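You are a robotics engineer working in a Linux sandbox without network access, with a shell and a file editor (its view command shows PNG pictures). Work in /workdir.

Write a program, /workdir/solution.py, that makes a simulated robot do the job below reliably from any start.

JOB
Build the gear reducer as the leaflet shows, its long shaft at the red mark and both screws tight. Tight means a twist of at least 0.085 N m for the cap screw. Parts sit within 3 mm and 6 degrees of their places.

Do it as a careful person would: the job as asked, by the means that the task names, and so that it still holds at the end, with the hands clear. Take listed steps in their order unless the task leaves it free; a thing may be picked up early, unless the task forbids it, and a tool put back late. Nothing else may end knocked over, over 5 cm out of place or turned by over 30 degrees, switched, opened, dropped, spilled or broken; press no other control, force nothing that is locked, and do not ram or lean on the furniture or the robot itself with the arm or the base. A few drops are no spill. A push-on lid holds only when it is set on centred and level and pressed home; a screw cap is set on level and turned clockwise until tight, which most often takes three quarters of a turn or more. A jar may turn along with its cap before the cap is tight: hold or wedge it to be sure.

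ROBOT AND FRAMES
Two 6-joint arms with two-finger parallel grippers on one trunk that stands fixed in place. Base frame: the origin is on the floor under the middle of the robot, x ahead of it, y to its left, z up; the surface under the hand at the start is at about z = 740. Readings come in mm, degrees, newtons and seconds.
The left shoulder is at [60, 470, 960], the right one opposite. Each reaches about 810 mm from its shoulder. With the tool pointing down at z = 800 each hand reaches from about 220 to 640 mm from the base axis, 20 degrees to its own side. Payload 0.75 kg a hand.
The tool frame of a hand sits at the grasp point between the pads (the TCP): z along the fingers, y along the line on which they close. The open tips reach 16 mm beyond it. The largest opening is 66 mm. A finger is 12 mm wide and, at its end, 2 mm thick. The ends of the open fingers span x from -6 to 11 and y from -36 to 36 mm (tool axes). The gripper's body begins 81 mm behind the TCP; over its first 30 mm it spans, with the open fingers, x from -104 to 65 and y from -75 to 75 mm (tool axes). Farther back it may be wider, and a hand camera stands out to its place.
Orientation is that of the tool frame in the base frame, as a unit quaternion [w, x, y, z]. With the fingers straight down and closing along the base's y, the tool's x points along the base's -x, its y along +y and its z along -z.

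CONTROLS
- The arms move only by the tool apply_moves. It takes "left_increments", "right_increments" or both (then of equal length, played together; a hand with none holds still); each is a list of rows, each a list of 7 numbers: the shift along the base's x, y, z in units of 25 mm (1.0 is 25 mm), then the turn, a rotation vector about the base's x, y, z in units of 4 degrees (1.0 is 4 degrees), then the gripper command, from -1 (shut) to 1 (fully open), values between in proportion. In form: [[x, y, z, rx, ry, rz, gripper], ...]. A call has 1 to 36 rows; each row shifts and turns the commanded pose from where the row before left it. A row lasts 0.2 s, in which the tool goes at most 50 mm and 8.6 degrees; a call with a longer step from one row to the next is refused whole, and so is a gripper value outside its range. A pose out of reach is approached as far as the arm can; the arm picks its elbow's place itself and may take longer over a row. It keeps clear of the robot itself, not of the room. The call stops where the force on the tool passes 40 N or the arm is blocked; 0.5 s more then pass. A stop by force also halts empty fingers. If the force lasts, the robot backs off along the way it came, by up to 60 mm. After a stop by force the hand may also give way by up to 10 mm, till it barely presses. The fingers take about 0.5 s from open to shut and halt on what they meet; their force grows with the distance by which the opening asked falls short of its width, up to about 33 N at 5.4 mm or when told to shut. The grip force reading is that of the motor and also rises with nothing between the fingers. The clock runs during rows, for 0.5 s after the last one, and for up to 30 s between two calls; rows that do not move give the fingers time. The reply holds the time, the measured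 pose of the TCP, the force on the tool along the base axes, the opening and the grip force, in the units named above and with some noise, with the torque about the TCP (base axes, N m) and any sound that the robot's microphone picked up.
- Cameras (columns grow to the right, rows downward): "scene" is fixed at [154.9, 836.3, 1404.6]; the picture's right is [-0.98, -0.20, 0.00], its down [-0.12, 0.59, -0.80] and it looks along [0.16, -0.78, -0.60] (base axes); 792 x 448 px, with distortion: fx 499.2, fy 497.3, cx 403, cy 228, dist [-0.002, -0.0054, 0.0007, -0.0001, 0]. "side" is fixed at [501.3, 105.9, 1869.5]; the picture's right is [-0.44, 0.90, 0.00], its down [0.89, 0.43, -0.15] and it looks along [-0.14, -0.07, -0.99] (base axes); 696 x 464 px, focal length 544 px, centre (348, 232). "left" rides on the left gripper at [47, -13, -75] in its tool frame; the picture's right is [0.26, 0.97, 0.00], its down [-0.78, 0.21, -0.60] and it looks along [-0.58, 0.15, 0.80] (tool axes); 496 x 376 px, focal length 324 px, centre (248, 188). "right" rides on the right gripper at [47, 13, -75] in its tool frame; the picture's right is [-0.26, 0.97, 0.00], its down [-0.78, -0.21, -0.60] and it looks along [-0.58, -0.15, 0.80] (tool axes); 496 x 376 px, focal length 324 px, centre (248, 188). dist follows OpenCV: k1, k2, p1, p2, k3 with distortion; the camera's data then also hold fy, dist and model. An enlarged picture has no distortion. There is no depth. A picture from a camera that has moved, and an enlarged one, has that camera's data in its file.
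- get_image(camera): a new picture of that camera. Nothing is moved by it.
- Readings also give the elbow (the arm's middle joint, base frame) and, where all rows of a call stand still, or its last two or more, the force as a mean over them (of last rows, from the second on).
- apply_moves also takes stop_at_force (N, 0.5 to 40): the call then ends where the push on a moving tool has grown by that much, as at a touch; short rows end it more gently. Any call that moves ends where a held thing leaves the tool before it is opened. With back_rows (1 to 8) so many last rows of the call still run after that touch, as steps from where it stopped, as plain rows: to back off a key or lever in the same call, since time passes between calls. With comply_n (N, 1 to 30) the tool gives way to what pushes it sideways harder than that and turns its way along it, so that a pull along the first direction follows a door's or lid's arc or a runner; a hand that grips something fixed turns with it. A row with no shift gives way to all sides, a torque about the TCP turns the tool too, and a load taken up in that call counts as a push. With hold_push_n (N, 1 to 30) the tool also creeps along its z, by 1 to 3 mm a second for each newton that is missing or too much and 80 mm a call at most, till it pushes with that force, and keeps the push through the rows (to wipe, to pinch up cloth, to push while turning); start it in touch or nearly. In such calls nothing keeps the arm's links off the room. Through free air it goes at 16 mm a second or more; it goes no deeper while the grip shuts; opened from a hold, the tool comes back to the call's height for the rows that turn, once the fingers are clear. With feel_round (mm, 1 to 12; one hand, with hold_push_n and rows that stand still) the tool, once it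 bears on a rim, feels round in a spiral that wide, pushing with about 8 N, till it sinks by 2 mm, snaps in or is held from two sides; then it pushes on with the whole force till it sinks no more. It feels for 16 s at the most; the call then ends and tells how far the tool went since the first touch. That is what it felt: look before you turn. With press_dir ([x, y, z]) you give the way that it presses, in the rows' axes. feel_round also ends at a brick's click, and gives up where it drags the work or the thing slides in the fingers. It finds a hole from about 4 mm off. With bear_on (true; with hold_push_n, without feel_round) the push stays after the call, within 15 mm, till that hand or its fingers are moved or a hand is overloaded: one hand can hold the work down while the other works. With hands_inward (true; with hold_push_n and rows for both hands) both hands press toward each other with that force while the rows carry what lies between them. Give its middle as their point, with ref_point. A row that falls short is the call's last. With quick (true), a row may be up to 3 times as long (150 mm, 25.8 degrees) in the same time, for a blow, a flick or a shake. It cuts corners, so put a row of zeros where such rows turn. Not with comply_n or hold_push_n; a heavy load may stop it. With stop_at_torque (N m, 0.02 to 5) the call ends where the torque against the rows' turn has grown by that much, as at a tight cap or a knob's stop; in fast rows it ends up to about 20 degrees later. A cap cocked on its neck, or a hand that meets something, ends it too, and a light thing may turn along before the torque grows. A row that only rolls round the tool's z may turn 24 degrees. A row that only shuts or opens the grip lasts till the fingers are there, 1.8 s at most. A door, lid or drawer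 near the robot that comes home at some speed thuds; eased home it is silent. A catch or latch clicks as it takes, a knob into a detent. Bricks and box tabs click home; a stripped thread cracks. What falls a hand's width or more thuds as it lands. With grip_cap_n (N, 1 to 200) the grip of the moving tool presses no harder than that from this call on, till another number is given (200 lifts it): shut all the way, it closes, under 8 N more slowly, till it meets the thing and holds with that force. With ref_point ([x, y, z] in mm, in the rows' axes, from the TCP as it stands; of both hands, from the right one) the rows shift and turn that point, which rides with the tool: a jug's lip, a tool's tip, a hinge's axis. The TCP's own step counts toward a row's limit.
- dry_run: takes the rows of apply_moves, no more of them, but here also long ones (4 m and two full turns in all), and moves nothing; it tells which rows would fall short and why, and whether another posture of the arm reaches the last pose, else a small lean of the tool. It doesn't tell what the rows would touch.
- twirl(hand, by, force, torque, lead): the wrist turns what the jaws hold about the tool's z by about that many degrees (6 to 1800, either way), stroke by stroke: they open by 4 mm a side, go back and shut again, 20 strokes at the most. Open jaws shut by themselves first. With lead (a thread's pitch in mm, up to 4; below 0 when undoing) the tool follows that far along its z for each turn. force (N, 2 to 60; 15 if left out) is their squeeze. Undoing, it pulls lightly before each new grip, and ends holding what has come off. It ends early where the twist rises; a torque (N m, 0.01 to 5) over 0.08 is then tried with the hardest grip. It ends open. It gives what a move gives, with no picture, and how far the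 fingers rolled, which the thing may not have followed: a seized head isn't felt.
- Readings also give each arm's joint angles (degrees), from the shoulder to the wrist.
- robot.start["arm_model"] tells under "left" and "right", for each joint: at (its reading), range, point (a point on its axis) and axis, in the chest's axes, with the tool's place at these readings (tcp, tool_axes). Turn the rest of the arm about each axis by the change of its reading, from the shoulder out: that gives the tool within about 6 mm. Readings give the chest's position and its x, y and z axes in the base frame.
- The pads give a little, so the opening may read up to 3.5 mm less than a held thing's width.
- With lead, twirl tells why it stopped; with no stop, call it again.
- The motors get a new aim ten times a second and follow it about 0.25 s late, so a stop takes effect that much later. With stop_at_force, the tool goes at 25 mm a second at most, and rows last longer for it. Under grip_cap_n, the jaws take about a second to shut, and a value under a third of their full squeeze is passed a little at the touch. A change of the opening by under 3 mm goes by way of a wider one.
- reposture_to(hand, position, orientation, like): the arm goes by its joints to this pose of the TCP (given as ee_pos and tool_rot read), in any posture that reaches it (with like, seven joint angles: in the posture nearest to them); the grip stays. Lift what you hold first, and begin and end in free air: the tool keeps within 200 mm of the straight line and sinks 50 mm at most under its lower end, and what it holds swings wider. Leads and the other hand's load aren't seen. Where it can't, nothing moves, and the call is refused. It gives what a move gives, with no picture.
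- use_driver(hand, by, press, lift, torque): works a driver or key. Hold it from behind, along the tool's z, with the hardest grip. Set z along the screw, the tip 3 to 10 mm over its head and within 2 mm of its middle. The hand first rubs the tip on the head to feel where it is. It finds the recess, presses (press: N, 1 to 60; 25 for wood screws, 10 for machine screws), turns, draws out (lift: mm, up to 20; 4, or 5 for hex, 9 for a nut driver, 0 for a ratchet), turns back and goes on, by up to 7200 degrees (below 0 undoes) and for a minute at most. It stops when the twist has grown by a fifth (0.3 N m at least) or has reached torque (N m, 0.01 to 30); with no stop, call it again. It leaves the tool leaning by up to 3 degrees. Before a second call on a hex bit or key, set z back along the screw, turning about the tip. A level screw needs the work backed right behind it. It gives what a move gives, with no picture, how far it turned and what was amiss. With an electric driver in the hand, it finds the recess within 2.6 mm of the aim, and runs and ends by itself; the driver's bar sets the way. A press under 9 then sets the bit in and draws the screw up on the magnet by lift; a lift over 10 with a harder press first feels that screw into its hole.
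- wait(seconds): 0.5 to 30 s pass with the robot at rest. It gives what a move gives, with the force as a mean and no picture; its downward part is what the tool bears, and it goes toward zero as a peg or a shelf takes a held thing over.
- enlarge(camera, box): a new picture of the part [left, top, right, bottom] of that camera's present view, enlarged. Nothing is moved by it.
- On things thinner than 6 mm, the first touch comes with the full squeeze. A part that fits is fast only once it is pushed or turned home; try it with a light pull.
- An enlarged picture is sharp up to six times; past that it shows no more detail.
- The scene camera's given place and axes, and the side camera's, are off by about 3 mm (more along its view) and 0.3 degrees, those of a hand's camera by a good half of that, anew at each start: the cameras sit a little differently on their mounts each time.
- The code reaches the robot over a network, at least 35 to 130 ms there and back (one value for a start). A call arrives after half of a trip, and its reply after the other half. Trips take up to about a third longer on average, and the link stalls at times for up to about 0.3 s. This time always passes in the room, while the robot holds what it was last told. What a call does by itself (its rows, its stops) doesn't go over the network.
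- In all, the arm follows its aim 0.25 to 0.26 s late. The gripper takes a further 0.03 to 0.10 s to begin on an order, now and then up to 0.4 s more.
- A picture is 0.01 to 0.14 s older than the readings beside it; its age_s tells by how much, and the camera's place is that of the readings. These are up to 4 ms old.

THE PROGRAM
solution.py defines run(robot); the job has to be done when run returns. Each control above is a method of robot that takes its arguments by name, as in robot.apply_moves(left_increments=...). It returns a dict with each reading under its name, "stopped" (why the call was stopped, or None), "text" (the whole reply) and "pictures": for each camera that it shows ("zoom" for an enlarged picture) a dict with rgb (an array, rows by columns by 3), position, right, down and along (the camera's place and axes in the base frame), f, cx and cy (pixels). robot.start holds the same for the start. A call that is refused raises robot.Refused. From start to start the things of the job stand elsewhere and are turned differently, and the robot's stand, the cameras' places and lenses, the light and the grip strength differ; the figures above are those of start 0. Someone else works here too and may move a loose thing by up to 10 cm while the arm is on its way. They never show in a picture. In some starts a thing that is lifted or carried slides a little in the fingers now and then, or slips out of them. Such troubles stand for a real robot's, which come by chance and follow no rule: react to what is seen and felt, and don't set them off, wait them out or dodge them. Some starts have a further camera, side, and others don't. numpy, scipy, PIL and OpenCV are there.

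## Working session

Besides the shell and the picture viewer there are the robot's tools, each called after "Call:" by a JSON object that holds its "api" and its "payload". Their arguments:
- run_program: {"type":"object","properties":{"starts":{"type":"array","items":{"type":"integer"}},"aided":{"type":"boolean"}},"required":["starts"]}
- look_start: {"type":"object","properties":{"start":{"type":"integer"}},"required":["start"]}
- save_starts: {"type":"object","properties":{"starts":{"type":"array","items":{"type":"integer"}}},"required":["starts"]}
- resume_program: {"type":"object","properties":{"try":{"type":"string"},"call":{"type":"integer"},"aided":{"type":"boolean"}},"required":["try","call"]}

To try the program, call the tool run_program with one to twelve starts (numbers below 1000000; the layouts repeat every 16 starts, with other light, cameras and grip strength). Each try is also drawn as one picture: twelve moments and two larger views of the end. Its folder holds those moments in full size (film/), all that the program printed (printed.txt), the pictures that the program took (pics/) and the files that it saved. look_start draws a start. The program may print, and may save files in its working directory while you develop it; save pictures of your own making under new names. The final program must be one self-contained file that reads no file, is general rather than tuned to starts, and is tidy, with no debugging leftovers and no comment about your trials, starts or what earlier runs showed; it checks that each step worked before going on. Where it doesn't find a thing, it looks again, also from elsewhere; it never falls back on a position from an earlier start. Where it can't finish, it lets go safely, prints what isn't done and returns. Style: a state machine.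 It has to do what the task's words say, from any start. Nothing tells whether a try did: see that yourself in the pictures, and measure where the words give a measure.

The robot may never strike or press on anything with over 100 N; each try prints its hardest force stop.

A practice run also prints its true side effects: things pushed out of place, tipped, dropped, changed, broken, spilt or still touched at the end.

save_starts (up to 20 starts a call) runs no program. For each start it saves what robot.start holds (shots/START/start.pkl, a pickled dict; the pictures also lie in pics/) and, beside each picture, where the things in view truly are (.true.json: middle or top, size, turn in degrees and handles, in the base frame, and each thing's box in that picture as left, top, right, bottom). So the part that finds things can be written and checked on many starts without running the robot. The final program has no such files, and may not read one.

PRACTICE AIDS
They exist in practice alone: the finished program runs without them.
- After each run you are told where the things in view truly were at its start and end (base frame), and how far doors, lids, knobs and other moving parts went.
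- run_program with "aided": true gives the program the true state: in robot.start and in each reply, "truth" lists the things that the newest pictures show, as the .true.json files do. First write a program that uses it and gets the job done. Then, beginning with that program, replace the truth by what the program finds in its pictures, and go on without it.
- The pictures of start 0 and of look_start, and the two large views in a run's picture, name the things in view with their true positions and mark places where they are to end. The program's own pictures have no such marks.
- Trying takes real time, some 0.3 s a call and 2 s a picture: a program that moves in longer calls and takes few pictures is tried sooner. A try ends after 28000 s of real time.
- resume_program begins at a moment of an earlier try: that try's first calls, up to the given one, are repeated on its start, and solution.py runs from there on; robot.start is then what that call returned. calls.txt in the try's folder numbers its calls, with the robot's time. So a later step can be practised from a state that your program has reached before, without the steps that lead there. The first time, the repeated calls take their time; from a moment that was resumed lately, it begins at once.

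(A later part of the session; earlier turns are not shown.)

```bash
cd /workdir; cat src/30* 
```

```text
# ---------------------------------------------------------------- fitting edge models to pictures
# An edge sample is a row of twelve numbers: point, tangent, outward direction, and the change of colour
# that is expected on going outward (zeros for any change).

ANY, LIGHTER, DARKER = np.zeros(3), np.full(3, 0.577), np.full(3, -0.577)
OFF_RED, OFF_GREEN = np.array([-0.82, 0.41, 0.41]), np.array([0.75, -0.65, -0.1])
OFF_BLUE, OFF_YELLOW = np.array([0.5, 0.3, -0.8]), np.array([-0.55, -0.25, 0.8])
PAINTS = {"red": (-20, 11, 0.25), "orange": (11, 28, 0.55), "yellow": (28, 62, 0.22), "green": (120, 180, 0.18),
          "blue": (212, 262, 0.15)}  # hue from, hue to, least saturation


def samples(points, tangents, outward, change):
    return np.hstack(np.broadcast_arrays(np.asarray(points, float), tangents, outward, change))


def segment(a, b, outward, change, count):
    a, b = np.asarray(a, float), np.asarray(b, float)
    share = (np.arange(count)[:, None] + 1) / (count + 1)
    return samples(a + (b - a) * share, (b - a) / norm(b - a), outward, change)


def circle(radius, z, change, count=32, x=0.0, y=0.0):
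    out = np.c_[unit(np.arange(count) * 360 / count), np.zeros(count)]
    return samples(radius * out + [x, y, z], np.cross([0, 0, 1], out), out, change)


def flanks(eye, radius, z0, z1, change, count=8, x=0.0, y=0.0):
    """The two straight outlines of a cylinder."""
    toward = eye[:2] - [x, y]
    heading = np.degrees(np.arctan2(toward[1], toward[0]))
    spread = np.degrees(np.arccos(min(radius / max(norm(toward), 1e-6), 1)))
    return np.vstack([segment([*(radius * out + [x, y]), z0], [*(radius * out + [x, y]), z1], [*out, 0], change, count)
                      for out in unit([heading - spread, heading + spread])])


def contour(eye, outline, z0, z1, change, step=5.0, hole=False):
    """The outline of an upright prism or hole: its foot where the wall faces the eye, elsewhere its top."""
    side = np.roll(outline, -1, axis=0) - outline
    length = norm(side, axis=1)
    counts = np.ceil(length / step).astype(int)
    index = np.repeat(np.arange(len(outline)), counts)
    share = (np.arange(len(index)) - np.repeat(np.cumsum(counts) - counts, counts) + 1) / (counts[index] + 1)
    points, along = outline[index] + side[index] * share[:, None], (side / length[:, None])[index]
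    out = along[:, ::-1] * ([-1, 1] if hole else [1, -1])
    z = np.where(((eye[:2] - points) * out).sum(1) > 0, z0, z1)
    return samples(np.c_[points, z], np.c_[along, 0 * z], np.c_[out, 0 * z], change)


def cylinder_outline(eye, radius, z0, z1, change, count=32):
    return contour(eye, polygon(radius / np.cos(np.pi / count), count), z0, z1, change, 99)


def far_arc(eye, radius, z, change, count):
    edges = circle(radius, z, change, 2 * count)
    return edges[((eye - edges[:, :3]) * edges[:, 6:9]).sum(1) < 0]


def moved(T, edges):
    return np.hstack([carry(T, edges[:, :3]), edges[:, 3:6] @ T[:3, :3].T, edges[:, 6:9] @ T[:3, :3].T, edges[:, 9:]])


def unhidden(points, eye, bodies, margin):
    """Which points are in plain view; bodies are pairs of a pose and a solid."""
    seen = np.ones(len(points), bool)
    for T, solid in bodies:
        back = inv(T)
        seen &= ~solid.hides(carry(back, points), carry(back, [eye])[0], margin)
    return seen


class View:
    """A picture with its camera's pose and the bodies that may stand in its way."""

    def __init__(self, picture, T, screens=()):
        self.T, self.screens = T, list(screens)
        self.rgb = picture["rgb"]
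        self.focal, self.centre = picture["f"], np.array([picture["cx"], picture["cy"]]) - 0.5
        self.size = np.array(self.rgb.shape[1::-1])

    @cached_property
    def smooth(self):
        return cv2.GaussianBlur(self.rgb.astype(np.float32), (0, 0), 0.7)

    def project(self, points):
        """Pixels of points given in the camera's frame."""
        return points[..., :2] / np.maximum(points[..., 2:], 1e-3) * self.focal + self.centre

    def pixels(self, points):
        return self.project(carry(inv(self.T), points))

    def inside(self, pixels, border=3):
        return ((pixels > border) & (pixels < self.size - 1 - border)).all(-1)

    def rays(self, pixels):
        pixels = np.asarray(pixels, float)
        return np.concatenate([(pixels - self.centre) / self.focal, np.ones(pixels.shape[:-1] + (1,))], -1) @ self.T[:3, :3].T

    def on_level(self, pixels, z):
        rays = self.rays(pixels)
        return self.T[:3, 3] + rays * (z - self.T[2, 3]) / np.minimum(rays[..., 2:], -1e-6)

    def colours(self, pixels):
        pixels = pixels.astype(np.float32)
        return cv2.remap(self.smooth, pixels[..., 0], pixels[..., 1], cv2.INTER_LINEAR, borderMode=cv2.BORDER_REPLICATE)

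    def patches(self, level):
        """The coloured parts of the picture, and those that stand out from the table: area on the level, paint, middle."""
        _, saturation, value = cv2.split(cv2.cvtColor(self.smooth, cv2.COLOR_RGB2HSV))
        grey = np.median(self.smooth[(saturation < 0.3) & (value >= np.percentile(value, 45))].reshape(-1, 3), 0)
        hue, saturation, value = cv2.split(cv2.cvtColor(self.smooth / (grey + 1), cv2.COLOR_RGB2HSV))
        for paint, (low, high, least) in PAINTS.items():
            yield from self.areas(paint, ((hue - low) % 360 < high - low) & (saturation > least) & (value > 0.3), level)
        odd = np.abs(self.smooth - cv2.medianBlur(self.rgb, 45)).max(-1) > 0.13 * grey.mean()
        yield from self.areas("odd", cv2.morphologyEx(odd.astype(np.uint8), cv2.MORPH_CLOSE, np.ones((5, 5))), level)

    def areas(self, paint, mask, level):
        _, _, sizes, middles = cv2.connectedComponentsWithStats(mask.astype(np.uint8))
        for size, middle in zip(sizes[1:, -1], middles[1:]):
            corner, *sides = self.on_level(middle + [[0, 0], [1, 0], [0, 1]], level)
            yield size * norm(np.cross(*(sides - corner))), paint, middle

    def normals(self, T, edges):
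        """Pixels and outward pixel directions of the edges of a model whose pose in the camera's frame is T."""
        pixels = self.project(carry(T, edges[:, :3]))
        along, out = (self.project(carry(T, edges[:, :3] + 0.05 * edges[:, k:k + 3])) - pixels for k in (3, 6))
        normal = along[..., ::-1] * [-1, 1] / (norm(along, axis=-1, keepdims=True) + 1e-12)
        return pixels, normal * np.where((normal * out).sum(-1, keepdims=True) < 0, -1, 1)

    def search(self, T, edges, reach):
        """Looks across each edge, up to reach pixels; returns the pixels found, the normals and the contrasts."""
        pixels, normal = self.normals(T, edges)
        offsets = np.arange(-np.ceil(reach) - 1.5, np.ceil(reach) + 1.6, 0.5)
        across = pixels[:, None] + normal[:, None] * offsets[:, None]
        along = (normal[:, ::-1] * [1, -1])[:, None]
        profile = sum(self.colours(across + along * k) for k in (-1, 0, 1)) / 3
        strength, offsets = contrast(profile[:, 3:] - profile[:, :-3], edges[:, None, 9:]), offsets[2:-1] - 0.25
        left, middle, right = strength[:, :-2], strength[:, 1:-1], strength[:, 2:]
        peaks = np.where((middle >= left) & (middle >= right), np.sqrt(np.maximum(middle, 0)), 0)
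        best = np.arange(len(edges)), np.argmax(peaks * np.exp(-0.5 * (offsets[1:-1] / reach) ** 2), 1)
        fraction = 0.5 * (left - right)[best] / np.minimum((left - 2 * middle + right)[best], -1e-6)
        offset = offsets[1:-1][best[1]] + 0.5 * np.clip(fraction, -1, 1)
        return pixels + normal * offset[:, None], normal, peaks[best] ** 2


def contrast(step, change):
    return np.where(change.any(-1), (step * change).sum(-1), norm(step, axis=-1) * 0.8)


class Match:
    """A model laid over a picture. Quality is the part of its edges in view that were found, share the part of all."""

    def __init__(self, T, quality=0.0, count=0, share=0.0, information=None):
        self.pose, self.quality, self.count, self.share, self.information = T, quality, count, share, information

    def weights(self, slack):
        """Weights for a miss from this pose, allowing for some slack in the model."""
        return inv(np.linalg.cholesky(inv(self.information + 1e-4 * np.eye(6)) + np.diag(slack) ** 2))


def own_edges(model, eye):
    edges = model.edges(eye)
    return edges[unhidden(edges[:, :3], eye, model.bodies(), -0.45)]


def visible_edges(view, model, T, others):
    edges = own_edges(model, carry(inv(T), [view.T[:3, 3]])[0])
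    points = carry(T, edges[:, :3])
    return edges[view.inside(view.pixels(points)) & unhidden(points, view.T[:3, 3], view.screens + others, 0.8)]


def slide(view, model, T, span, others):
    """Slides the model over the table, by up to span, to where its edges meet most contrast; gives score and pose."""
    edges = visible_edges(view, model, T, others)
    if len(edges) < 10:
        return 0.0, T
    edges = edges[np.linspace(0, len(edges) - 1, min(len(edges), 100)).astype(int)]
    local = inv(view.T) @ T
    points, (_, normal) = carry(local, edges[:, :3]), view.normals(local, edges)
    scale = view.focal / points[:, 2].mean()
    step = max(min(span / 8, model.grain), 1.2 / scale, span / 25)
    line = np.arange(-np.ceil(span / step), np.ceil(span / step) + 1) * step
    shifts = np.column_stack(grid(line, line, [0.0]))
    pixels = view.project(points + (shifts @ view.T[:3, :3])[:, None])
    across = normal * max(1.5, 0.7 * step * scale)
    found = contrast(view.colours(pixels + across) - view.colours(pixels - across), edges[:, 9:])
    scores = np.sqrt(np.clip(found, 0, 60)).mean(1) - 0.3 * (norm(shifts, axis=1) / max(span, step)) ** 2
    return scores.max() * min(1, len(edges) / 40) ** 0.5, pose(p=shifts[scores.argmax()]) @ T


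def refine(view, model, T, guess, spread, others, pivot):
    """Draws the model's edges onto those of the picture; spread says how far it may lie from the guess."""
    centre = shift(z=pivot)
    prior = np.diag(1 / np.where([1, 1, model.period, 1, 1, 1], spread, 0.01) ** 2)
    for stage, reach in enumerate((1.6, 1.6, 1.0, 0.6, 0.4, 0.4)):
        if stage in (0, 2):
            edges = visible_edges(view, model, T, others)
        if len(edges) < 10:
            return Match(T)
        scale = view.focal / carry(inv(view.T) @ T, edges[:, :3])[:, 2].mean()
        reach = max(reach * model.grain * scale, 5 * reach)
        noise = np.hypot(0.45, 0.1 * scale)
        found, normal, strength = view.search(inv(view.T) @ T, edges, reach)
        for _ in range(4):
            local = inv(view.T) @ T
            points = carry(local, edges[:, :3])
            miss = ((found - view.project(points)) * normal).sum(1)
            pull = np.c_[normal, -(normal * points[:, :2]).sum(1) / points[:, 2]] * view.focal / points[:, 2:] @ local[:3, :3]
            slopes = np.c_[np.radians(np.cross(edges[:, :3] - centre[:3, 3], pull)), pull]
            weight = np.clip(strength / 12, 0, 1) / (1 + (miss / max(noise, reach / 3)) ** 2) / noise ** 2
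            information = (slopes.T * weight) @ slopes * min(1, 40 / len(edges))
            step = np.linalg.solve(information + prior, (slopes.T * weight) @ miss * min(1, 40 / len(edges))
                                   - prior @ to_twist(inv(guess @ centre) @ T @ centre))
            T = T @ centre @ from_twist(step) @ inv(centre)
    good = (np.abs(miss) < 2 * noise) & (strength > 5)
    return Match(T, good.mean(), good.sum(), good.sum() / len(own_edges(model, carry(inv(T), [view.T[:3, 3]])[0])), information)


def fit(view, model, guesses, spread, span=0.0, others=(), pivot=0.0):
    """The best match of the model near the guess, or near any of several."""
    others = list(others)
    starts = [slide(view, model, guess, span, others) + (guess,) for guess in np.reshape(guesses, (-1, 4, 4))]
    starts.sort(key=lambda start: -start[0])
    return max((refine(view, model, T, guess, spread, others, pivot) for _, T, guess in starts[:3]),
               key=lambda match: match.quality * np.sqrt(match.count))
```

```bash
cd /workdir; cat src/40* src/50*
```

```text
# ---------------------------------------------------------------- the shapes of the things
# Each shape stands on its origin with z up.

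def lying(angle, height):
    return pose(rot(1, angle), (0, 0, height))


class Shape:
    name = ""
    period = 0.0     # the turn after which it looks the same; 0 if it is round
    grain = 1.2      # about half the distance between its edges
    height = 0.0
    radius = 0.0     # of its footprint
    solids = ()
    width = 0.0      # between the fingers
    pinch = 0.0      # the height at which it is gripped
    paint = None     # the colour by which it is first noticed,
    patch = (0, 0)   # the least and the most area of that colour,
    spot = (0, 0, 0)  # the middle of that area,
    span = 8.0       # and how far off that middle may seem to be
    rests = [np.eye(4)]  # the ways in which it can rest on a level

    def bodies(self):
        return [(np.eye(4), solid) for solid in self.solids]

    def lasting_edges(self, eye):
        """The edges that stay where they are when it turns on its shaft."""
        return self.edges(eye)

    def turns(self, T):
        """The turns about the vertical at which to try it, resting like T, when nothing is known of its turn."""
        period, radius = (self.period, self.radius) if tilt_of(T) < 45 else (360, max(self.radius, self.height / 2))
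        count = int(period / np.degrees(1.8 * self.grain / radius)) + 1
        return (np.arange(count) - count // 2) * period / count


class Base(Shape):
    """The red mark lies at -x."""
    name, period, grain, height, radius = "base", 360.0, 2.5, 92.0, 144.0
    paint, patch, spot, span = "red", (300, 1300), (-116, -32, 15), 12.0
    plate, seats, posts = 14.0, (-60.0, 0.0, 60.0), (-118.0, 118.0)
    solids = [block(-135, 135, -50, 50, 0, 14.5)] + [cylinder(8, 15, 92, x) for x in posts]

    def edges(self, eye):
        pockets = [contour(eye, rectangle(x - 24.7, x + 24.7, -29.75, 29.75), 15, 18, LIGHTER, 6, True) for x in self.seats]
        tops = [circle(r, 92, change, 12, x) for x in self.posts for r, change in ((2.7, LIGHTER), (7.85, DARKER))]
        return np.vstack(pockets + tops + [contour(eye, rectangle(-95.4, 95.4, -36.85, 36.85), 15, 18, LIGHTER, 6),
                                           contour(eye, rectangle(-131.1, -101.1, -46, -18), 15.2, 15.2, OFF_RED, 5)])


class Housing(Shape):
    period, radius, pinch, patch, spot = 180.0, 35.0, 12.5, (1200, 4800), (0, 0, 8)

    def __init__(self, paint, change, height, boss):
        self.name, self.paint, self.change, self.height, self.boss = paint + " housing", paint, change, height, boss
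        self.width = 2 * boss
        self.solids = [prism(rounded(29, 24, 7.7), 0, 4.4), cylinder(boss, 4.4, height)]

    def edges(self, eye):
        return np.vstack([contour(eye, rounded(29, 24, 7.7), 0, 4.4, self.change, 3.5),
                          circle(14.58, self.height, ANY), circle(self.boss - 0.82, self.height, ANY)])


class Bearing(Shape):
    name, grain, height, radius, width, pinch = "bearing", 0.8, 12.0, 13.0, 26.0, 9.5
    paint, patch, spot, span = "red", (60, 480), (0, 0, 12), 6.0
    solids = [cylinder(13, 0, 12)]

    def edges(self, eye):
        return np.vstack([circle(10.85, 12, OFF_RED), circle(7.2, 12, -OFF_RED, 24), circle(12.65, 12, DARKER),
                          circle(5.6, 12, LIGHTER, 20)])


class Shaft(Shape):
    radius, width, pinch, paint, patch, spot, span = 8.0, 12.0, 53.0, "odd", (300, 2200), (0, 0, 42), 14.0
    rests = [np.eye(4), lying(92, 8.6)]

    def __init__(self, name, collar, height, change):
        self.name, self.collar, self.height, self.change = name + " shaft", collar, height, change
        self.solids = [cylinder(4.8, 0, 16), cylinder(8, 16, collar), cylinder(6.3, collar, 67), cylinder(4.8, 67, 80)]
        if height > 81:
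            self.solids.append(cylinder(3.9, 80, height - 1))

    def edges(self, eye):
        edges = [cylinder_outline(eye, 8, 16, self.collar - 0.4, self.change, 20), flanks(eye, 4.8, 1, 16, self.change, 4),
                 flanks(eye, 6.45, self.collar, 66, self.change, 10), flanks(eye, 4.8, 67, 79, self.change, 5)]
        if self.collar > 20:
            edges.append(flanks(eye, 8, 16, self.collar, self.change, 6))
        tip, top = (3.95, self.height - 1) if self.height > 81 else (4.8, 79.2)
        if self.height > 81:
            edges.append(flanks(eye, tip, 82, top, self.change, 5))
        return np.vstack(edges + [far_arc(eye, tip, top, self.change, 8), circle(2.9, self.height, ANY, 12)])


class Gear(Shape):
    grain, height, disc, hub, width, pinch = 0.9, 22.0, 10.0, 14.0, 28.0, 16.5

    def __init__(self, name, teeth, paint, patch):
        self.name, self.period, self.radius = name + " gear", 360 / teeth, teeth + 2.0
        self.paint, self.patch, self.spot, self.span = paint, patch, (0, 0, 10), teeth / 3
        tooth = [(-2.5, -2.0), (0, -1.4), (2, -0.55), (2, 0.55), (0, 1.4), (-2.5, 2.0)]
        self.outline = np.array([(teeth + out) * unit(k * self.period + np.degrees(side / teeth))
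                                 for k in range(teeth) for out, side in tooth])
        self.solids = [cylinder(teeth + 2.3, 0, self.disc), cylinder(self.hub, self.disc, self.height)]

    def edges(self, eye):
        teeth = contour(eye, self.outline, self.disc, self.disc, ANY, 99)
        return np.vstack([teeth[np.isin(np.arange(len(teeth)) % 6, (1, 2, 3))], self.lasting_edges(eye)])

    def lasting_edges(self, eye):
        return circle(self.hub - 0.6, self.height, ANY, 40)


class Bar(Shape):
    name, period, grain, height, radius, width, pinch = "bridge bar", 180.0, 2.0, 10.0, 131.0, 28.0, 3.5
    paint, patch, spot, span = "yellow", (50, 300), (0, 0, 10), 7.0
    rests = [shift(z=11)]
    solids = [block(-130, 130, -14, 14, 0, 10)]

    def edges(self, eye):
        return np.vstack([contour(eye, rectangle(-130, 130, -14, 14), 10, 10, ANY, 6)]
                         + [circle(7, 10, OFF_YELLOW, 16, x) for x in Base.seats]
                         + [circle(3.3, 10, ANY, 10, x) for x in Base.posts])


class Screw(Shape):
    name, grain, radius, shank, height, width, pinch = "screw", 0.8, 5.0, 36.0, 42.0, 9.7, 39.0
    paint, patch, spot = "odd", (100, 650), (0, 0, 24)
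    rests = [np.eye(4), lying(86.8, 2.8)]
    solids = [cylinder(2.9, 0.5, shank), cylinder(4.8, shank, height)]

    def edges(self, eye):
        return np.vstack([cylinder_outline(eye, 4.83, self.shank + 0.2, self.height - 0.5, LIGHTER, 24),
                          flanks(eye, 4.83, self.shank, self.height - 0.5, LIGHTER, 3), circle(3.3, self.height, LIGHTER, 16),
                          cylinder_outline(eye, 2.9, 2.0, self.shank, LIGHTER, 12), flanks(eye, 2.9, 2, self.shank, LIGHTER, 10)])


class Wheel(Shape):
    name, height, radius, width, pinch = "hand wheel", 22.0, 21.0, 42.0, 14.5
    paint, patch, spot = "green", (800, 2800), (0, 0, 17)
    solids = [cylinder(9, 0, 10), cylinder(21, 10, 22)]

    def edges(self, eye):
        return np.vstack([cylinder_outline(eye, 20.9, 10.5, 21.5, OFF_GREEN, 48), circle(20.3, 22, ANY, 24)])


class Rack(Shape):
    """The wooden stand of the shafts."""
    name, period, grain, height, radius = "rack", 360.0, 3.0, 22.0, 128.0
    paint, patch, spot, span = "yellow", (9000, 32000), (0, -30, 14), 36.0
    solids = ([block(-90, 90, -25, 25, 0, 22), block(-90, 90, -92, -25, 0, 6)]
              + [cylinder(radius, 6, top, x, -66) for x in Base.seats for radius, top in ((8, 10), (4.5, 22))])

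    def edges(self, eye):
        return np.vstack([contour(eye, rectangle(-90, 90, -25, 25), 22, 22, ANY, 8),
                          contour(eye, rectangle(-90, 90, -92, -25), 6, 6, ANY, 8)])


class ToolBlock(Shape):
    """The metal stand of the screws, with the screwdriver in it."""
    name, period, grain, height, radius = "tool block", 360.0, 2.5, 130.0, 110.0
    paint, patch, spot, span = "orange", (500, 5500), (43, 0, 95), 18.0
    solids = [block(-65, 65, -29, 29, 0, 30), cylinder(18, 30, 132, 43)]

    def edges(self, eye):
        outline = rectangle(-65, 65, -29, 29)
        return np.vstack([contour(eye, outline, 30, 30, ANY, 6), contour(eye, outline, 0, 30, ANY, 12)]
                         + [contour(eye, polygon(4.9, 12) + [x, 0], 40, 46, LIGHTER) for x in (-43, -9)])


class Sticks(Shape):
    """What the bridge bar lies on at first."""
    name, height, radius = "sticks", 12.0, 100.0
    solids = [block(x - 6, x + 6, -32, 32, 0, 12) for x in (-88, 88)]


class Assembly(Base):
    """The base with the things that sit on it; their poses count from the base."""
    grain = 1.5

    def __init__(self):
        self.things = []

    def bodies(self):
        return super().bodies() + [body for thing in self.things for body in thing.bodies()]

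    def edges(self, eye):
        return np.vstack([super().edges(eye)] + [moved(thing.pose, thing.shape.lasting_edges(carry(inv(thing.pose), [eye])[0]))
                                                 for thing in self.things])

    def axis(self, along):
        """How far the last thing that was seated there is off its place."""
        offsets = [thing.pose[:2, 3] - [along, 0] for thing in self.things if abs(thing.pose[0, 3] - along) < 9]
        return np.clip(offsets[-1], -1.2, 1.2) if offsets else np.zeros(2)


class Thing:
    def __init__(self, shape, T):
        self.shape, self.pose = shape, T

    def bodies(self):
        return [(self.pose @ T, solid) for T, solid in self.shape.bodies()]


BASE, BEARING, BAR, SCREW, WHEEL = Base(), Bearing(), Bar(), Screw(), Wheel()
RACK, TOOL_BLOCK, STICKS = Rack(), ToolBlock(), Sticks()
BLUE_HOUSING, GREEN_HOUSING = Housing("blue", OFF_BLUE, 22.75, 18.6), Housing("green", OFF_GREEN, 19.65, 20.5)
LONG_SHAFT, SHORT_SHAFT = Shaft("long", 19.0, 98.0, ANY), Shaft("short", 19.0, 81.0, LIGHTER)
STEPPED_SHAFT = Shaft("stepped", 41.0, 81.0, OFF_YELLOW)
SMALL_GEAR, LARGE_GEAR = Gear("small", 20, "red", (700, 2800)), Gear("large", 40, "yellow", (3000, 8500))
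COMES_WITH = {  # what is found along with a shape, and where
    RACK: [(shape, shift(x, 0, 6)) for shape, x in zip((STEPPED_SHAFT, LONG_SHAFT, SHORT_SHAFT), Base.seats)],
    TOOL_BLOCK: [(SCREW, shift(x, 0, 4)) for x in (-43, -9)],
    BAR: [(STICKS, shift(z=-12))]}


# ---------------------------------------------------------------- the hand, in the tool frame

PINCH = np.array([3.0, 0.0, 14.0])  # where the fingers, which lean inward, meet a thing
FINGER = np.array([  # z, x from, x to, and inner and outer face counted from the tip's inner face
    [16, -2, 8, 0, 1.5], [0, -8, 13, 1, 7], [-20, -15, 19, 3, 15], [-35, -21, 25, 4, 23], [-50, -26, 32, 5.5, 27],
    [-72, -18, 22, 6, 27]])
PALM = ((-18, 23, -75, 75, -104, -72), (43, 67, -25, 25, -93, -69), (-104, -35, -23, 23, -125, -81),
        (-36, 36, -24, 24, -200, -100))
FINGER_SOLIDS = [Solid([[x, side * y, z] for z, *row in FINGER for x in row[:2] for y in row[2:]]) for side in (-1, 1)]


class Fingers(Shape):
    """The outline of the open fingers as the hand's own camera sees it."""
    period, grain = 360.0, 2.0

    def edges(self, eye):
        left = np.vstack([segment([7, 32.77, 16], [-1.47, 32.77, 16], [0, -1, 1], LIGHTER, 8),
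                          segment([-1.47, 32.77, 16], [-14.21, 36.24, -20], [-1, 0, 0], LIGHTER, 12),
                          segment([8.06, 35.66, 16], [13.49, 46.28, -10], [1, 0, 0], LIGHTER, 12)])
        return np.vstack([left, left * ([1, -1, 1] * 3 + [1, 1, 1])])


def finger_bodies(tool, opening):
    return [(tool @ shift(y=side * opening / 2), solid) for side, solid in zip((-1, 1), FINGER_SOLIDS)]


def box_points(x0, x1, y0, y1, z0, z1, step):
    axes = [np.linspace(a, b, int(np.ceil((b - a) / step)) + 1) for a, b in ((x0, x1), (y0, y1), (z0, z1))]
    points = np.stack(np.meshgrid(*axes), -1).reshape(-1, 3)
    return points[((points == [x0, y0, z0]) | (points == [x1, y1, z1])).any(1)]


@lru_cache(16)
def hand_points(opening, tips=True):
    """Points spread over the hand's surface."""
    points = [box_points(*box, 15) for box in PALM]
    points = [box[box[:, 2] >= box[:, 2].max() - 70] for box in points]
    for z in np.arange(16 if tips else 8, -72, -8):
        x0, x1, inner, outer = (np.interp(-z, -FINGER[:, 0], column) for column in FINGER.T[1:])
        ring = box_points(x0, x1, inner + opening / 2, outer + opening / 2, z, z, 12)
        points += [ring, ring * [1, -1, 1]]
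    return np.vstack(points)


# ---------------------------------------------------------------- what is known of the bench, and moving over it

DOWN = np.diag([-1.0, 1.0, -1.0])
TABLE = 740.0  # about; the calibration finds it
LOOSELY = (6, 6, 90, 60, 60, 40)  # how far a fit may turn (degrees) and shift (mm) from its guess
ERROR_SPREAD = np.array([1.5] * 3 + [2.5] * 3 + [0.2] * 3 + [1.5] * 3 + [0.5, 0.5, 0.1, 5, 5, 2])  # of Arm.errors


def hand_pose(point, heading, pitch, lean=0.0):
    """The tool with its pinch at the point, its camera looking toward heading and its fingers pitched that way."""
    R = rot(2, heading) @ rot(0, lean) @ rot(1, -np.asarray(pitch)) @ DOWN
    pinch = PINCH + np.clip(np.asarray(pitch)[..., None] / 10, -3.5, 3.5) * [1, 0, 0]  # toward the pads' lower corner
    return pose(R, point - (R @ pinch[..., None])[..., 0])


def surroundings(thing, margin):
    """Points round a thing, for an enlarged picture of it."""
    corners = np.vstack([carry(T, solid.corners) for T, solid in thing.bodies()])
    return np.vstack([corners + step for step in np.c_[margin * unit([0, 90, 180, 270]), np.zeros(4)]])


class Bench:
    def __init__(self, robot):
        self.robot = robot
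        self.arms = [Arm(robot, "left"), Arm(robot, "right")]
        self.table = TABLE
        self.reducer = Thing(Assembly(), np.eye(4))
        self.things = []  # all that is known to stand on the table, the reducer included
        self.area = np.zeros((0, 2))  # points that are known to lie on the table
        self.fingers = {}

    def bodies(self, without=None):
        return [body for thing in self.things if thing is not without for body in thing.bodies()]

    def all_of(self, shape):
        return [thing for thing in self.things if thing.shape is shape]

    def support(self, point, without=None):
        """The level of what lies under the point."""
        tops = [carry(T, solid.corners)[:, 2].max() for T, solid in self.bodies(without)
                if solid.hides(carry(inv(T), [[*point[:2], self.table]]), carry(inv(T), [[*point[:2], 2000]])[0], 0)[0]]
        return max([self.table] + [top for top in tops if top < point[2] + 12])

    # ---- looking

    def view_from(self, arm, tool, picture=None):
        """What the arm's camera shows with the tool there; without a picture, only its geometry is of use."""
        view = View(picture or self.robot.start["pictures"][arm.side], tool @ arm.lens(), finger_bodies(tool, arm.opening()))
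        view.tool = tool
        return view

    def look(self, arm, points=None):
        """A picture from the arm's camera, enlarged round the points if there are any."""
        if points is None:
            picture = self.robot.get_image(camera=arm.side)["pictures"][arm.side]
        else:
            whole = self.view_from(arm, arm.tool())
            pixels = np.clip(whole.pixels(points), 0, whole.size)
            half = whole.size * np.clip(((pixels.max(0) - pixels.min(0)) / whole.size).max(), 1 / 6, 1) / 2
            middle = np.clip((pixels.max(0) + pixels.min(0)) / 2, half, whole.size - half)
            box = np.r_[middle - half, middle + half].round(1).tolist()
            picture = self.robot.enlarge(camera=arm.side, box=box)["pictures"]["zoom"]
        snapshot(self, arm)  #dev
        return self.view_from(arm, arm.at(arm.inverse(camera_pose(picture) @ inv(arm.mount))), picture)

    def measure_fingers(self, arm, picture):
        """Measures, in a whole picture, where the camera sits with respect to the open fingers."""
        match = fit(View(picture, arm.mount), Fingers(), np.eye(4), (0.15, 0.15, 0.15, 2, 2, 2), 4)
        if match.quality > 0.8:
            self.fingers[arm] = inv(arm.mount) @ match.pose, match.weights([0.1] * 3 + [0.15] * 3)
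            arm.errors[6:12] = to_twist(inv(arm.mount) @ inv(match.pose) @ arm.mount)

    def calibrate(self, sightings):
        """Finds the joints' zeros, the cameras' seats, the table's height and the base's pose; gives what is left over.

        A sighting is the arm's number, its joint readings, the base's pose in the camera's frame and the weights of that."""
        sides, joints, seen, weights = (np.array(column) for column in zip(*sightings))

        def places(x):
            found = np.zeros_like(seen)
            for k, arm in enumerate(self.arms):
                arm.errors, own = x[18 * k:18 * k + 18], sides == k
                found[own] = arm.at(joints[own]) @ arm.lens() @ seen[own]
            return found

        def misses(x):
            bases = weights @ to_twist(inv(upright(x[36:39], x[39])) @ places(x))[..., None]
            seats = [weight @ to_twist(arm.lens() @ fingers) for arm, (fingers, weight) in self.fingers.items()]
            return np.r_[x[:36] / np.tile(ERROR_SPREAD, 2), (x[38] - TABLE) / 2, np.ravel(seats), bases.ravel()]

        x = np.concatenate([arm.errors for arm in self.arms])
        first = places(x)[0]
        x = least_squares(misses, np.r_[x, first[:2, 3], self.table, yaw_of(first)], loss="soft_l1", f_scale=2.0, ftol=1e-4).x
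        self.table, self.reducer.pose = x[38], upright(x[36:39], x[39])
        return np.sqrt(np.mean(misses(x)[37:] ** 2))

    # ---- moving

    def clearance(self, tools, points, limit=40.0, without=None):
        """For each tool pose, how near the points (tool frame) come to the table or to a thing."""
        world = carry(tools, points).reshape(-1, 3)
        nearest = np.minimum(world[:, 2] - self.table, limit)
        for thing in self.things if len(world) else []:
            corners = surroundings(thing, limit)
            around = within(world, corners.min(0), corners.max(0) + limit)
            for T, solid in thing.bodies() if len(around) and thing is not without else []:
                corners = carry(T, solid.corners)
                near = around[within(world[around], corners.min(0) - limit, corners.max(0) + limit)]
                nearest[near] = np.minimum(nearest[near], solid.depth(carry(inv(T), world[near])))
        return nearest.reshape(len(tools), len(points)).min(-1)

    def moving_points(self, arm):
        points = hand_points(max(arm.opening(), arm.grip))
        if arm.load:
            points = np.vstack([points] + [carry(arm.in_hand, solid.corners * [k, 1, 1])
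                                           for solid in arm.load.solids for k in np.linspace(0, 1, 8)])
        return points

    def travel(self, arm, goal):
        """Takes the tool to the goal, in an arch as high as it takes to pass over the things."""
        start, end = arm.joints(arm.tool()), arm.joints(goal)
        share = np.linspace(0, 1, 25)[:, None]
        level = arm.at(start + (end - start) * share)
        points = self.moving_points(arm)
        ends = self.clearance(level[[0, -1]], points)
        along = np.r_[0, np.cumsum(norm(np.diff(level[:, :3, 3], axis=0), axis=1))]
        wanted = np.minimum(25, np.minimum(ends[0] - 1 + along / 3, ends[1] - 1 + (along[-1] - along) / 3))
        options = []
        for top in self.table + np.arange(0, 300, 25):
            tools = level.copy()
            tools[:, 2, 3] = np.maximum(tools[:, 2, 3], top)
            path = arm.joints(tools)
            path[:, 2] = np.maximum(path[:, 2], min(start[2], end[2], 24))
            spare = (self.clearance(arm.at(path), points, 26) - wanted).min()
            options.append((min(spare, 0), -top, path))
            if spare >= 0:
                break
        path = max(options, key=lambda option: option[:2])[2]
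        rise, fall = (np.linspace(a, b, 5) for a, b in ((start, path[0]), (path[-1], end)))
        if max(o[0] for o in options) < -2: say("   tight travel", arm.side, goal[:3, 3], max(o[:2] for o in options))  #dev
        if arm.follow(np.vstack([rise[1:], path[1:], fall[1:]]), 25.0 if arm.load else 35.0):
            raise Setback("the %s hand was stopped on its way" % arm.side)

    def park(self, arm):
        """Takes the arm out to its own side, high over the table."""
        goal = hand_pose(np.r_[arm.shoulder[0] + 300, arm.shoulder[1] * 1.1, self.table + 240], 0, 0)
        if norm(arm.tool()[:3, 3] - goal[:3, 3]) > 40:
            self.travel(arm, goal)

    def make_way_for(self, arm):
        for other in self.arms:
            if other is not arm:
                self.park(other)

    def viewpoints(self, arm, point, distances, pitches, turns, leans=(0,), room=30.0):
        """The tool poses, of those asked for, from which the camera sees the point over the fingers and the hand is free."""
        distance, pitch, turn, lean = grid(distances, pitches, turns, leans)
        tools = hand_pose(np.zeros(3), arm.bearing(point) + turn, pitch, lean)
        sight = arm.mount[:3, 3] + (arm.mount[:3, :3] @ [0, -0.25, 0.97]) * distance[:, None]
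        tools[:, :3, 3] = point - (tools[:, :3, :3] @ sight[..., None])[..., 0]
        tools = tools[arm.ease(tools) > 5]
        return tools[self.clearance(tools, self.moving_points(arm), room + 1) > room]
```

```bash
cd /workdir; cat src/55* 
```

```text
# ---------------------------------------------------------------- finding things

STANDING = (1, 1, 90, 20, 20, 4)
LYING = (8, 8, 8, 10, 10, 10)
NOTICED = (BEARING, BLUE_HOUSING, GREEN_HOUSING, SMALL_GEAR, LARGE_GEAR, WHEEL)  # even where they aren't looked for


def is_upright(T):
    return tilt_of(T) < 45


def middle_of(thing):
    return carry(thing.pose, [[0, 0, thing.shape.height / 2]])[0]


def identify(bench, arm, view, shapes, pixel):
    """The thing, of one of these shapes, that shows as a patch at the pixel; or None."""
    spread = STANDING if bench.things else LOOSELY
    found = []
    for shape in shapes:
        for rest in shape.rests:
            spot = carry(rest, [shape.spot])[0]
            guesses = upright(view.on_level(pixel, bench.table + spot[2]), shape.turns(rest)) @ pose(p=-spot) @ rest
            found.append((fit(view, shape, guesses, spread if is_upright(rest) else LYING, shape.span), shape))
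    confirmed = []
    for rough, shape in found:
        if rough.quality > 0.4 and rough.share > 0.35:
            close = bench.look(arm, surroundings(Thing(shape, rough.pose), 12))
            match = fit(close, shape, rough.pose, spread if is_upright(rough.pose) else LYING, 4)
            match = fit(close, shape, match.pose, spread if is_upright(rough.pose) else LYING)
            say("  identify", shape.name, rough.quality, rough.share, match.quality, match.share, match.pose[:3, 3], yaw_of(match.pose), tilt_of(match.pose), show(shape.name, close, (shape, match.pose, ())))  #dev
            if match.quality > 0.6 and match.share > (0.7 if shape is BAR else 0.5):
                confirmed.append((match.count, Thing(shape, match.pose)))
    return max(confirmed, key=lambda entry: entry[0])[1] if confirmed else None


def set_on_support(bench, thing, eye):
    """Moves a thing that was just seen along the line of sight, till it rests on what lies under it."""
    T = thing.pose
    if is_upright(T):
        level = bench.support(T[:3, 3], thing)
        if thing.shape is BAR and T[2, 3] > level + 6:
            level += STICKS.height
        thing.pose = upright(eye + (T[:3, 3] - eye) * (level - eye[2]) / (T[2, 3] - eye[2]), yaw_of(T))


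def register(bench, thing, wanted):
    """Enters a thing that was found: as a new one if one is missing, else as a known one that has been moved."""
    def distance(other):
        return norm(middle_of(other) - middle_of(thing))

    twin = min(bench.all_of(thing.shape), key=distance, default=None)
    if twin and distance(twin) < (15 if thing.shape in wanted else 125):
        twin.pose = thing.pose
    elif thing.shape is BASE:
        bench.reducer.pose = thing.pose
        bench.things.append(bench.reducer)
    elif thing.shape in wanted:
        bench.things.append(thing)
        if not len(bench.area):
            bench.things += [Thing(shape, thing.pose @ T) for shape, T in COMES_WITH.get(thing.shape, [])]


def notice(bench, arm, missing):
    """Takes a picture and enters what it shows and isn't known yet; missing tells which shapes are looked for."""
    view = bench.look(arm)
    view.screens += arm.held().bodies() if arm.load else []
    show("search", view)  #dev
    for area, paint, pixel in sorted(view.patches(bench.table + 12), key=lambda patch: -patch[0]):
        wanted, point = missing(), view.on_level(pixel, bench.table)
        shapes = [shape for shape in dict.fromkeys([*wanted, *(NOTICED if bench.things else ())])
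                  if shape.paint == paint and shape.patch[0] < area < shape.patch[1]]
        if not shapes or point[0] < 100 or min(norm(point[:2] - other.shoulder[:2]) for other in bench.arms) > 800:
            continue
        seated = [Thing(thing.shape, bench.reducer.pose @ thing.pose) for thing in bench.reducer.shape.things]
        known = [body for thing in bench.things + seated for body in thing.bodies()
                 if thing is not bench.reducer and paint in (thing.shape.paint, "odd")]
        if unhidden(point[None], view.T[:3, 3], view.screens + known, 1.0)[0]:
            thing = identify(bench, arm, view, shapes, pixel)
            if thing:
                set_on_support(bench, thing, view.T[:3, 3])
                register(bench, thing, wanted)


def search(bench, missing, near=None, looks=24):
    """Looks over the table from one place after another, first near the point, till nothing is missing."""
    cells = np.column_stack(grid(np.arange(190, 740, 30), np.arange(-630, 631, 30), [bench.table + 10]))
    interest = np.ones(len(cells)) if near is None else 0.003 + np.exp(-norm(cells[:, :2] - near[:2], axis=1) / 70)
    options = []
    for arm in bench.arms:
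        bearing, reach, pitch, turn = grid(np.arange(-72, 13, 12), (290, 390, 480), (-20, 0), (-30, 0, 30))
        bearing = bearing * np.sign(arm.shoulder[1])
        points = np.c_[arm.shoulder[:2] + reach[:, None] * unit(bearing), np.full(len(reach), bench.table + 250)]
        tools = hand_pose(points, bearing + turn, pitch)
        for tool in tools[arm.ease(tools) > 3]:
            view = bench.view_from(arm, tool)
            seen = view.inside(view.pixels(cells), 35) & (norm(cells - view.T[:3, 3], axis=1) < 480)
            seen[seen] = unhidden(cells[seen], view.T[:3, 3], finger_bodies(tool, MAX_OPENING), 7)
            options.append((arm, tool, seen))

    def gain(option):
        other, goal, covered = option
        return interest[covered].sum() / (1 + norm(goal[:3, 3] - other.tool()[:3, 3]) / 600 + 0.6 * (other is not arm))

    for _ in range(looks):
        if not missing():
            return
        arm, tool, seen = options.pop(int(np.argmax([gain(option) for option in options])))
        arm.grip = MAX_OPENING
        bench.make_way_for(arm)
        bench.travel(arm, tool)
        notice(bench, arm, missing)
        interest[seen] *= 0.15


def inspect(bench, arm, thing):
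    """Measures the pose of a loose thing under the hand; takes it off the list if it isn't there."""
    shape, old = thing.shape, thing.pose
    view, others = bench.look(arm, surroundings(thing, 14)), bench.bodies(thing)
    turns = shape.turns(old)
    guesses = about(middle_of(thing), spin(turns[np.abs(turns) < 9.1])) @ old
    match = fit(view, shape, guesses, (3, 3, 90, 20, 20, 4) if is_upright(old) else LYING, 14, others)
    match = fit(view, shape, match.pose, (3, 3, 90, 20, 20, 4) if is_upright(old) else LYING, 0, others)
    T = match.pose
    level = min((old[2, 3], bench.support(T[:3, 3], thing)), key=lambda z: abs(z - T[2, 3]))
    if match.quality > 0.45 and abs(level - T[2, 3]) < 5 and tilt_of(T) < 6:
        eye = view.T[:3, 3]
        T = upright(eye + (T[:3, 3] - eye) * (level - eye[2]) / (T[2, 3] - eye[2]), yaw_of(T))
        match = fit(view, shape, T, (0.3, 0.3, 90, 20, 20, 1), 0, others, shape.pinch)
        T = upright([*carry(match.pose, [[0, 0, shape.pinch]])[0, :2], level], yaw_of(match.pose))
    say("  inspect", shape.name, match.quality, match.count, to_twist(inv(old) @ match.pose), show(shape.name, view, (shape, match.pose, others)))  #dev
    if match.quality < 0.48 or match.count < 14:
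        bench.things.remove(thing)
        raise Lost(shape, old[:3, 3], "isn't where it was")
    thing.pose = T


def sight_load(bench, arm):
    """Measures how the load sits in the fingers, where it may have slid or swivelled; tells whether that worked."""
    shape = arm.load
    slides = shift(z=-np.arange(0, shape.height - shape.pinch + 1, 5.0))
    view = bench.look(arm, np.vstack([surroundings(Thing(shape, arm.held().pose @ T), 6) for T in slides[[0, -1]]]))
    others, spread = bench.bodies(), (3, 3, 3, 2, 2, 2)

    def best(poses):
        rough = fit(view, shape, view.tool @ poses, spread, 3, others, shape.pinch)
        return fit(view, shape, rough.pose, spread, 0, others, shape.pinch)

    match = best(arm.in_hand)
    if match.quality < 0.7:
        swivels = about(PINCH, pose(rot(1, np.arange(-24, 25, 8.0))))
        other = best(swivels[:, None] @ arm.in_hand @ slides)
        match = other if other.quality > match.quality + 0.12 and other.count > match.count else match
    say("  held", match.quality, match.count, to_twist(inv(view.tool @ arm.in_hand @ shift(z=shape.pinch)) @ match.pose @ shift(z=shape.pinch)), arm.opening(), show("held", view, (shape, match.pose, others)))  #dev
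    if match.quality > 0.5 and match.count > 15:
        arm.in_hand = inv(view.tool) @ match.pose
        return True
    return False


def sight_base(bench, arm, point, wide=False):
    """Measures the reducer's pose in a picture of the part round the point; tells whether enough of it showed."""
    reducer, old = bench.reducer, bench.reducer.pose
    view = bench.look(arm, None if wide else point + box_points(-70, 70, -70, 70, -30, 0, 140))
    others = (Thing(arm.load, view.tool @ arm.in_hand).bodies() if arm.load else []) + bench.bodies(reducer)
    match = fit(view, reducer.shape, old, (0.3, 0.3, 1.5, 4, 4, 1), 5, others)
    if wide and match.quality < 0.6:
        for span, turns in ((25, np.arange(-8, 9, 2)), (110, np.arange(-30, 31, 3))):
            rough = fit(view, reducer.shape, old @ spin(turns), (0.3, 0.3, 9, 90, 90, 1), span, others)
            other = fit(view, reducer.shape, rough.pose, (0.3, 0.3, 1.5, 4, 4, 1), 5, others)
            match = other if other.count > match.count and match.quality < 0.6 else match
    say("  base", match.quality, match.count, to_twist(inv(old) @ match.pose), show("base", view, (reducer.shape, match.pose, others)))  #dev
    if match.quality > 0.5 and match.count > 45:
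        here = carry(inv(old), [point])
        reducer.pose = upright([0, 0, old[2, 3]], yaw_of(match.pose))
        reducer.pose[:2, 3] += (carry(match.pose, here) - carry(reducer.pose, here))[0, :2]
        return True
    return False


def other_views(bench, arm, point, count):
    """Takes the arm to one place after another from which its camera sees the point."""
    for distance, turn in ((260, -35), (260, 35), (340, 0), (220, 0))[:count]:
        tools = bench.viewpoints(arm, point, (distance, distance + 40), (0, 15, 30), turn + np.array([-15, 0, 15]))
        if len(tools):
            bench.travel(arm, tools[arm.ease(tools).argmax()])
            yield


def find_reducer(bench, arm):
    middle = bench.reducer.pose[:3, 3] + [0, 0, 40]
    if not any(sight_base(bench, arm, middle, wide=True) for _ in other_views(bench, arm, middle, 4)):
        raise Setback("the base isn't where it was")


def sight_seated(bench, arm, step, thing):
    """Measures the pose of a thing that was let go in its place; gives its turn and shift from there, or None."""
    reducer, shape = bench.reducer, thing.shape
    place = step.place @ spin(yaw_of(inv(reducer.pose @ step.place) @ thing.pose))
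    expected = Thing(shape, reducer.pose @ place)
    view, others = bench.look(arm, surroundings(expected, 40)), bench.bodies()
    frame = fit(view, reducer.shape, reducer.pose, (0.3, 0.3, 1, 3, 3, 1), 3, expected.bodies() + bench.bodies(reducer))
    P = (frame.pose if frame.quality > 0.5 and frame.count > 30 else reducer.pose) @ place
    turned = P @ spin(shape.turns(P) if shape.period < 180 else np.zeros(1))

    def best(heights, spread):
        rough = fit(view, shape, turned[:, None] @ shift(z=heights), spread, 2, others, shape.pinch)
        return fit(view, shape, rough.pose, spread, 0, others, shape.pinch)

    match = seated = best([0.0], (1, 1, 5, 1.5, 1.5, 1))
    free = best(np.arange(0, step.entry + 3, 4.0), (4, 4, 5, 2, 2, 4))
    if free.quality > seated.quality + 0.1 and free.count > seated.count:
        match = free
    miss = to_twist(inv(P) @ match.pose)
    say("  seated", frame.quality, frame.count, "|", seated.quality, seated.count, to_twist(inv(P) @ seated.pose), "|", free.quality, free.count, to_twist(inv(P) @ free.pose), show("check", view, (shape, match.pose, others), (reducer.shape, frame.pose, expected.bodies())), truth_near(bench, thing))  #dev
    if match.quality < 0.5 or match.count < 14:
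        return None
    thing.pose = expected.pose @ inv(P) @ match.pose
    return miss


def check_seated(bench, arm, step, thing):
    """Whether a thing that was let go sits in its place; where the first picture leaves a doubt, more are taken."""
    place = bench.reducer.pose @ step.place
    views, doubts = other_views(bench, arm, place[:3, 3] + [0, 0, thing.shape.height], 3), 0
    for _ in chain([None], views):
        miss = sight_seated(bench, arm, step, thing)
        if miss is None:
            continue
        if abs(miss[5]) < step.slop and norm(miss[3:5]) < 3.5 and norm(miss[:2]) < 3.5:
            top = carry(thing.pose, [[0, 0, thing.shape.pinch]])[0]
            thing.pose = upright([*top[:2], place[2, 3]], yaw_of(thing.pose))
            return True
        doubts += 1
        if doubts > 1:
            break
    return False


def sight_screw(bench, arm, screw):
    """Measures where the head of a screw in the reducer is."""
    reducer = bench.reducer
    guess = reducer.pose @ screw.pose
    view = bench.look(arm, carry(guess, [[0, 0, SCREW.pinch]]) + box_points(-14, 14, -14, 14, -14, 14, 28))
    others = [(reducer.pose @ T, solid) for thing in reducer.shape.things if thing is not screw for T, solid in thing.bodies()]
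    match = fit(view, SCREW, guess @ shift(z=[-2, 0, 2]), (0.3, 0.3, 1, 1.5, 1.5, 3), 2, others, SCREW.shank)
    say("   head", match.quality, match.count, (inv(reducer.pose) @ match.pose)[:3, 3], show("head", view, (SCREW, match.pose, others)))  #dev
    if match.quality > 0.55:
        x, y, z = carry(inv(reducer.pose) @ match.pose, [[0, 0, SCREW.pinch]])[0]
        screw.pose = shift(x, y, max(z - SCREW.pinch, SCREW_SEAT - 1))
```

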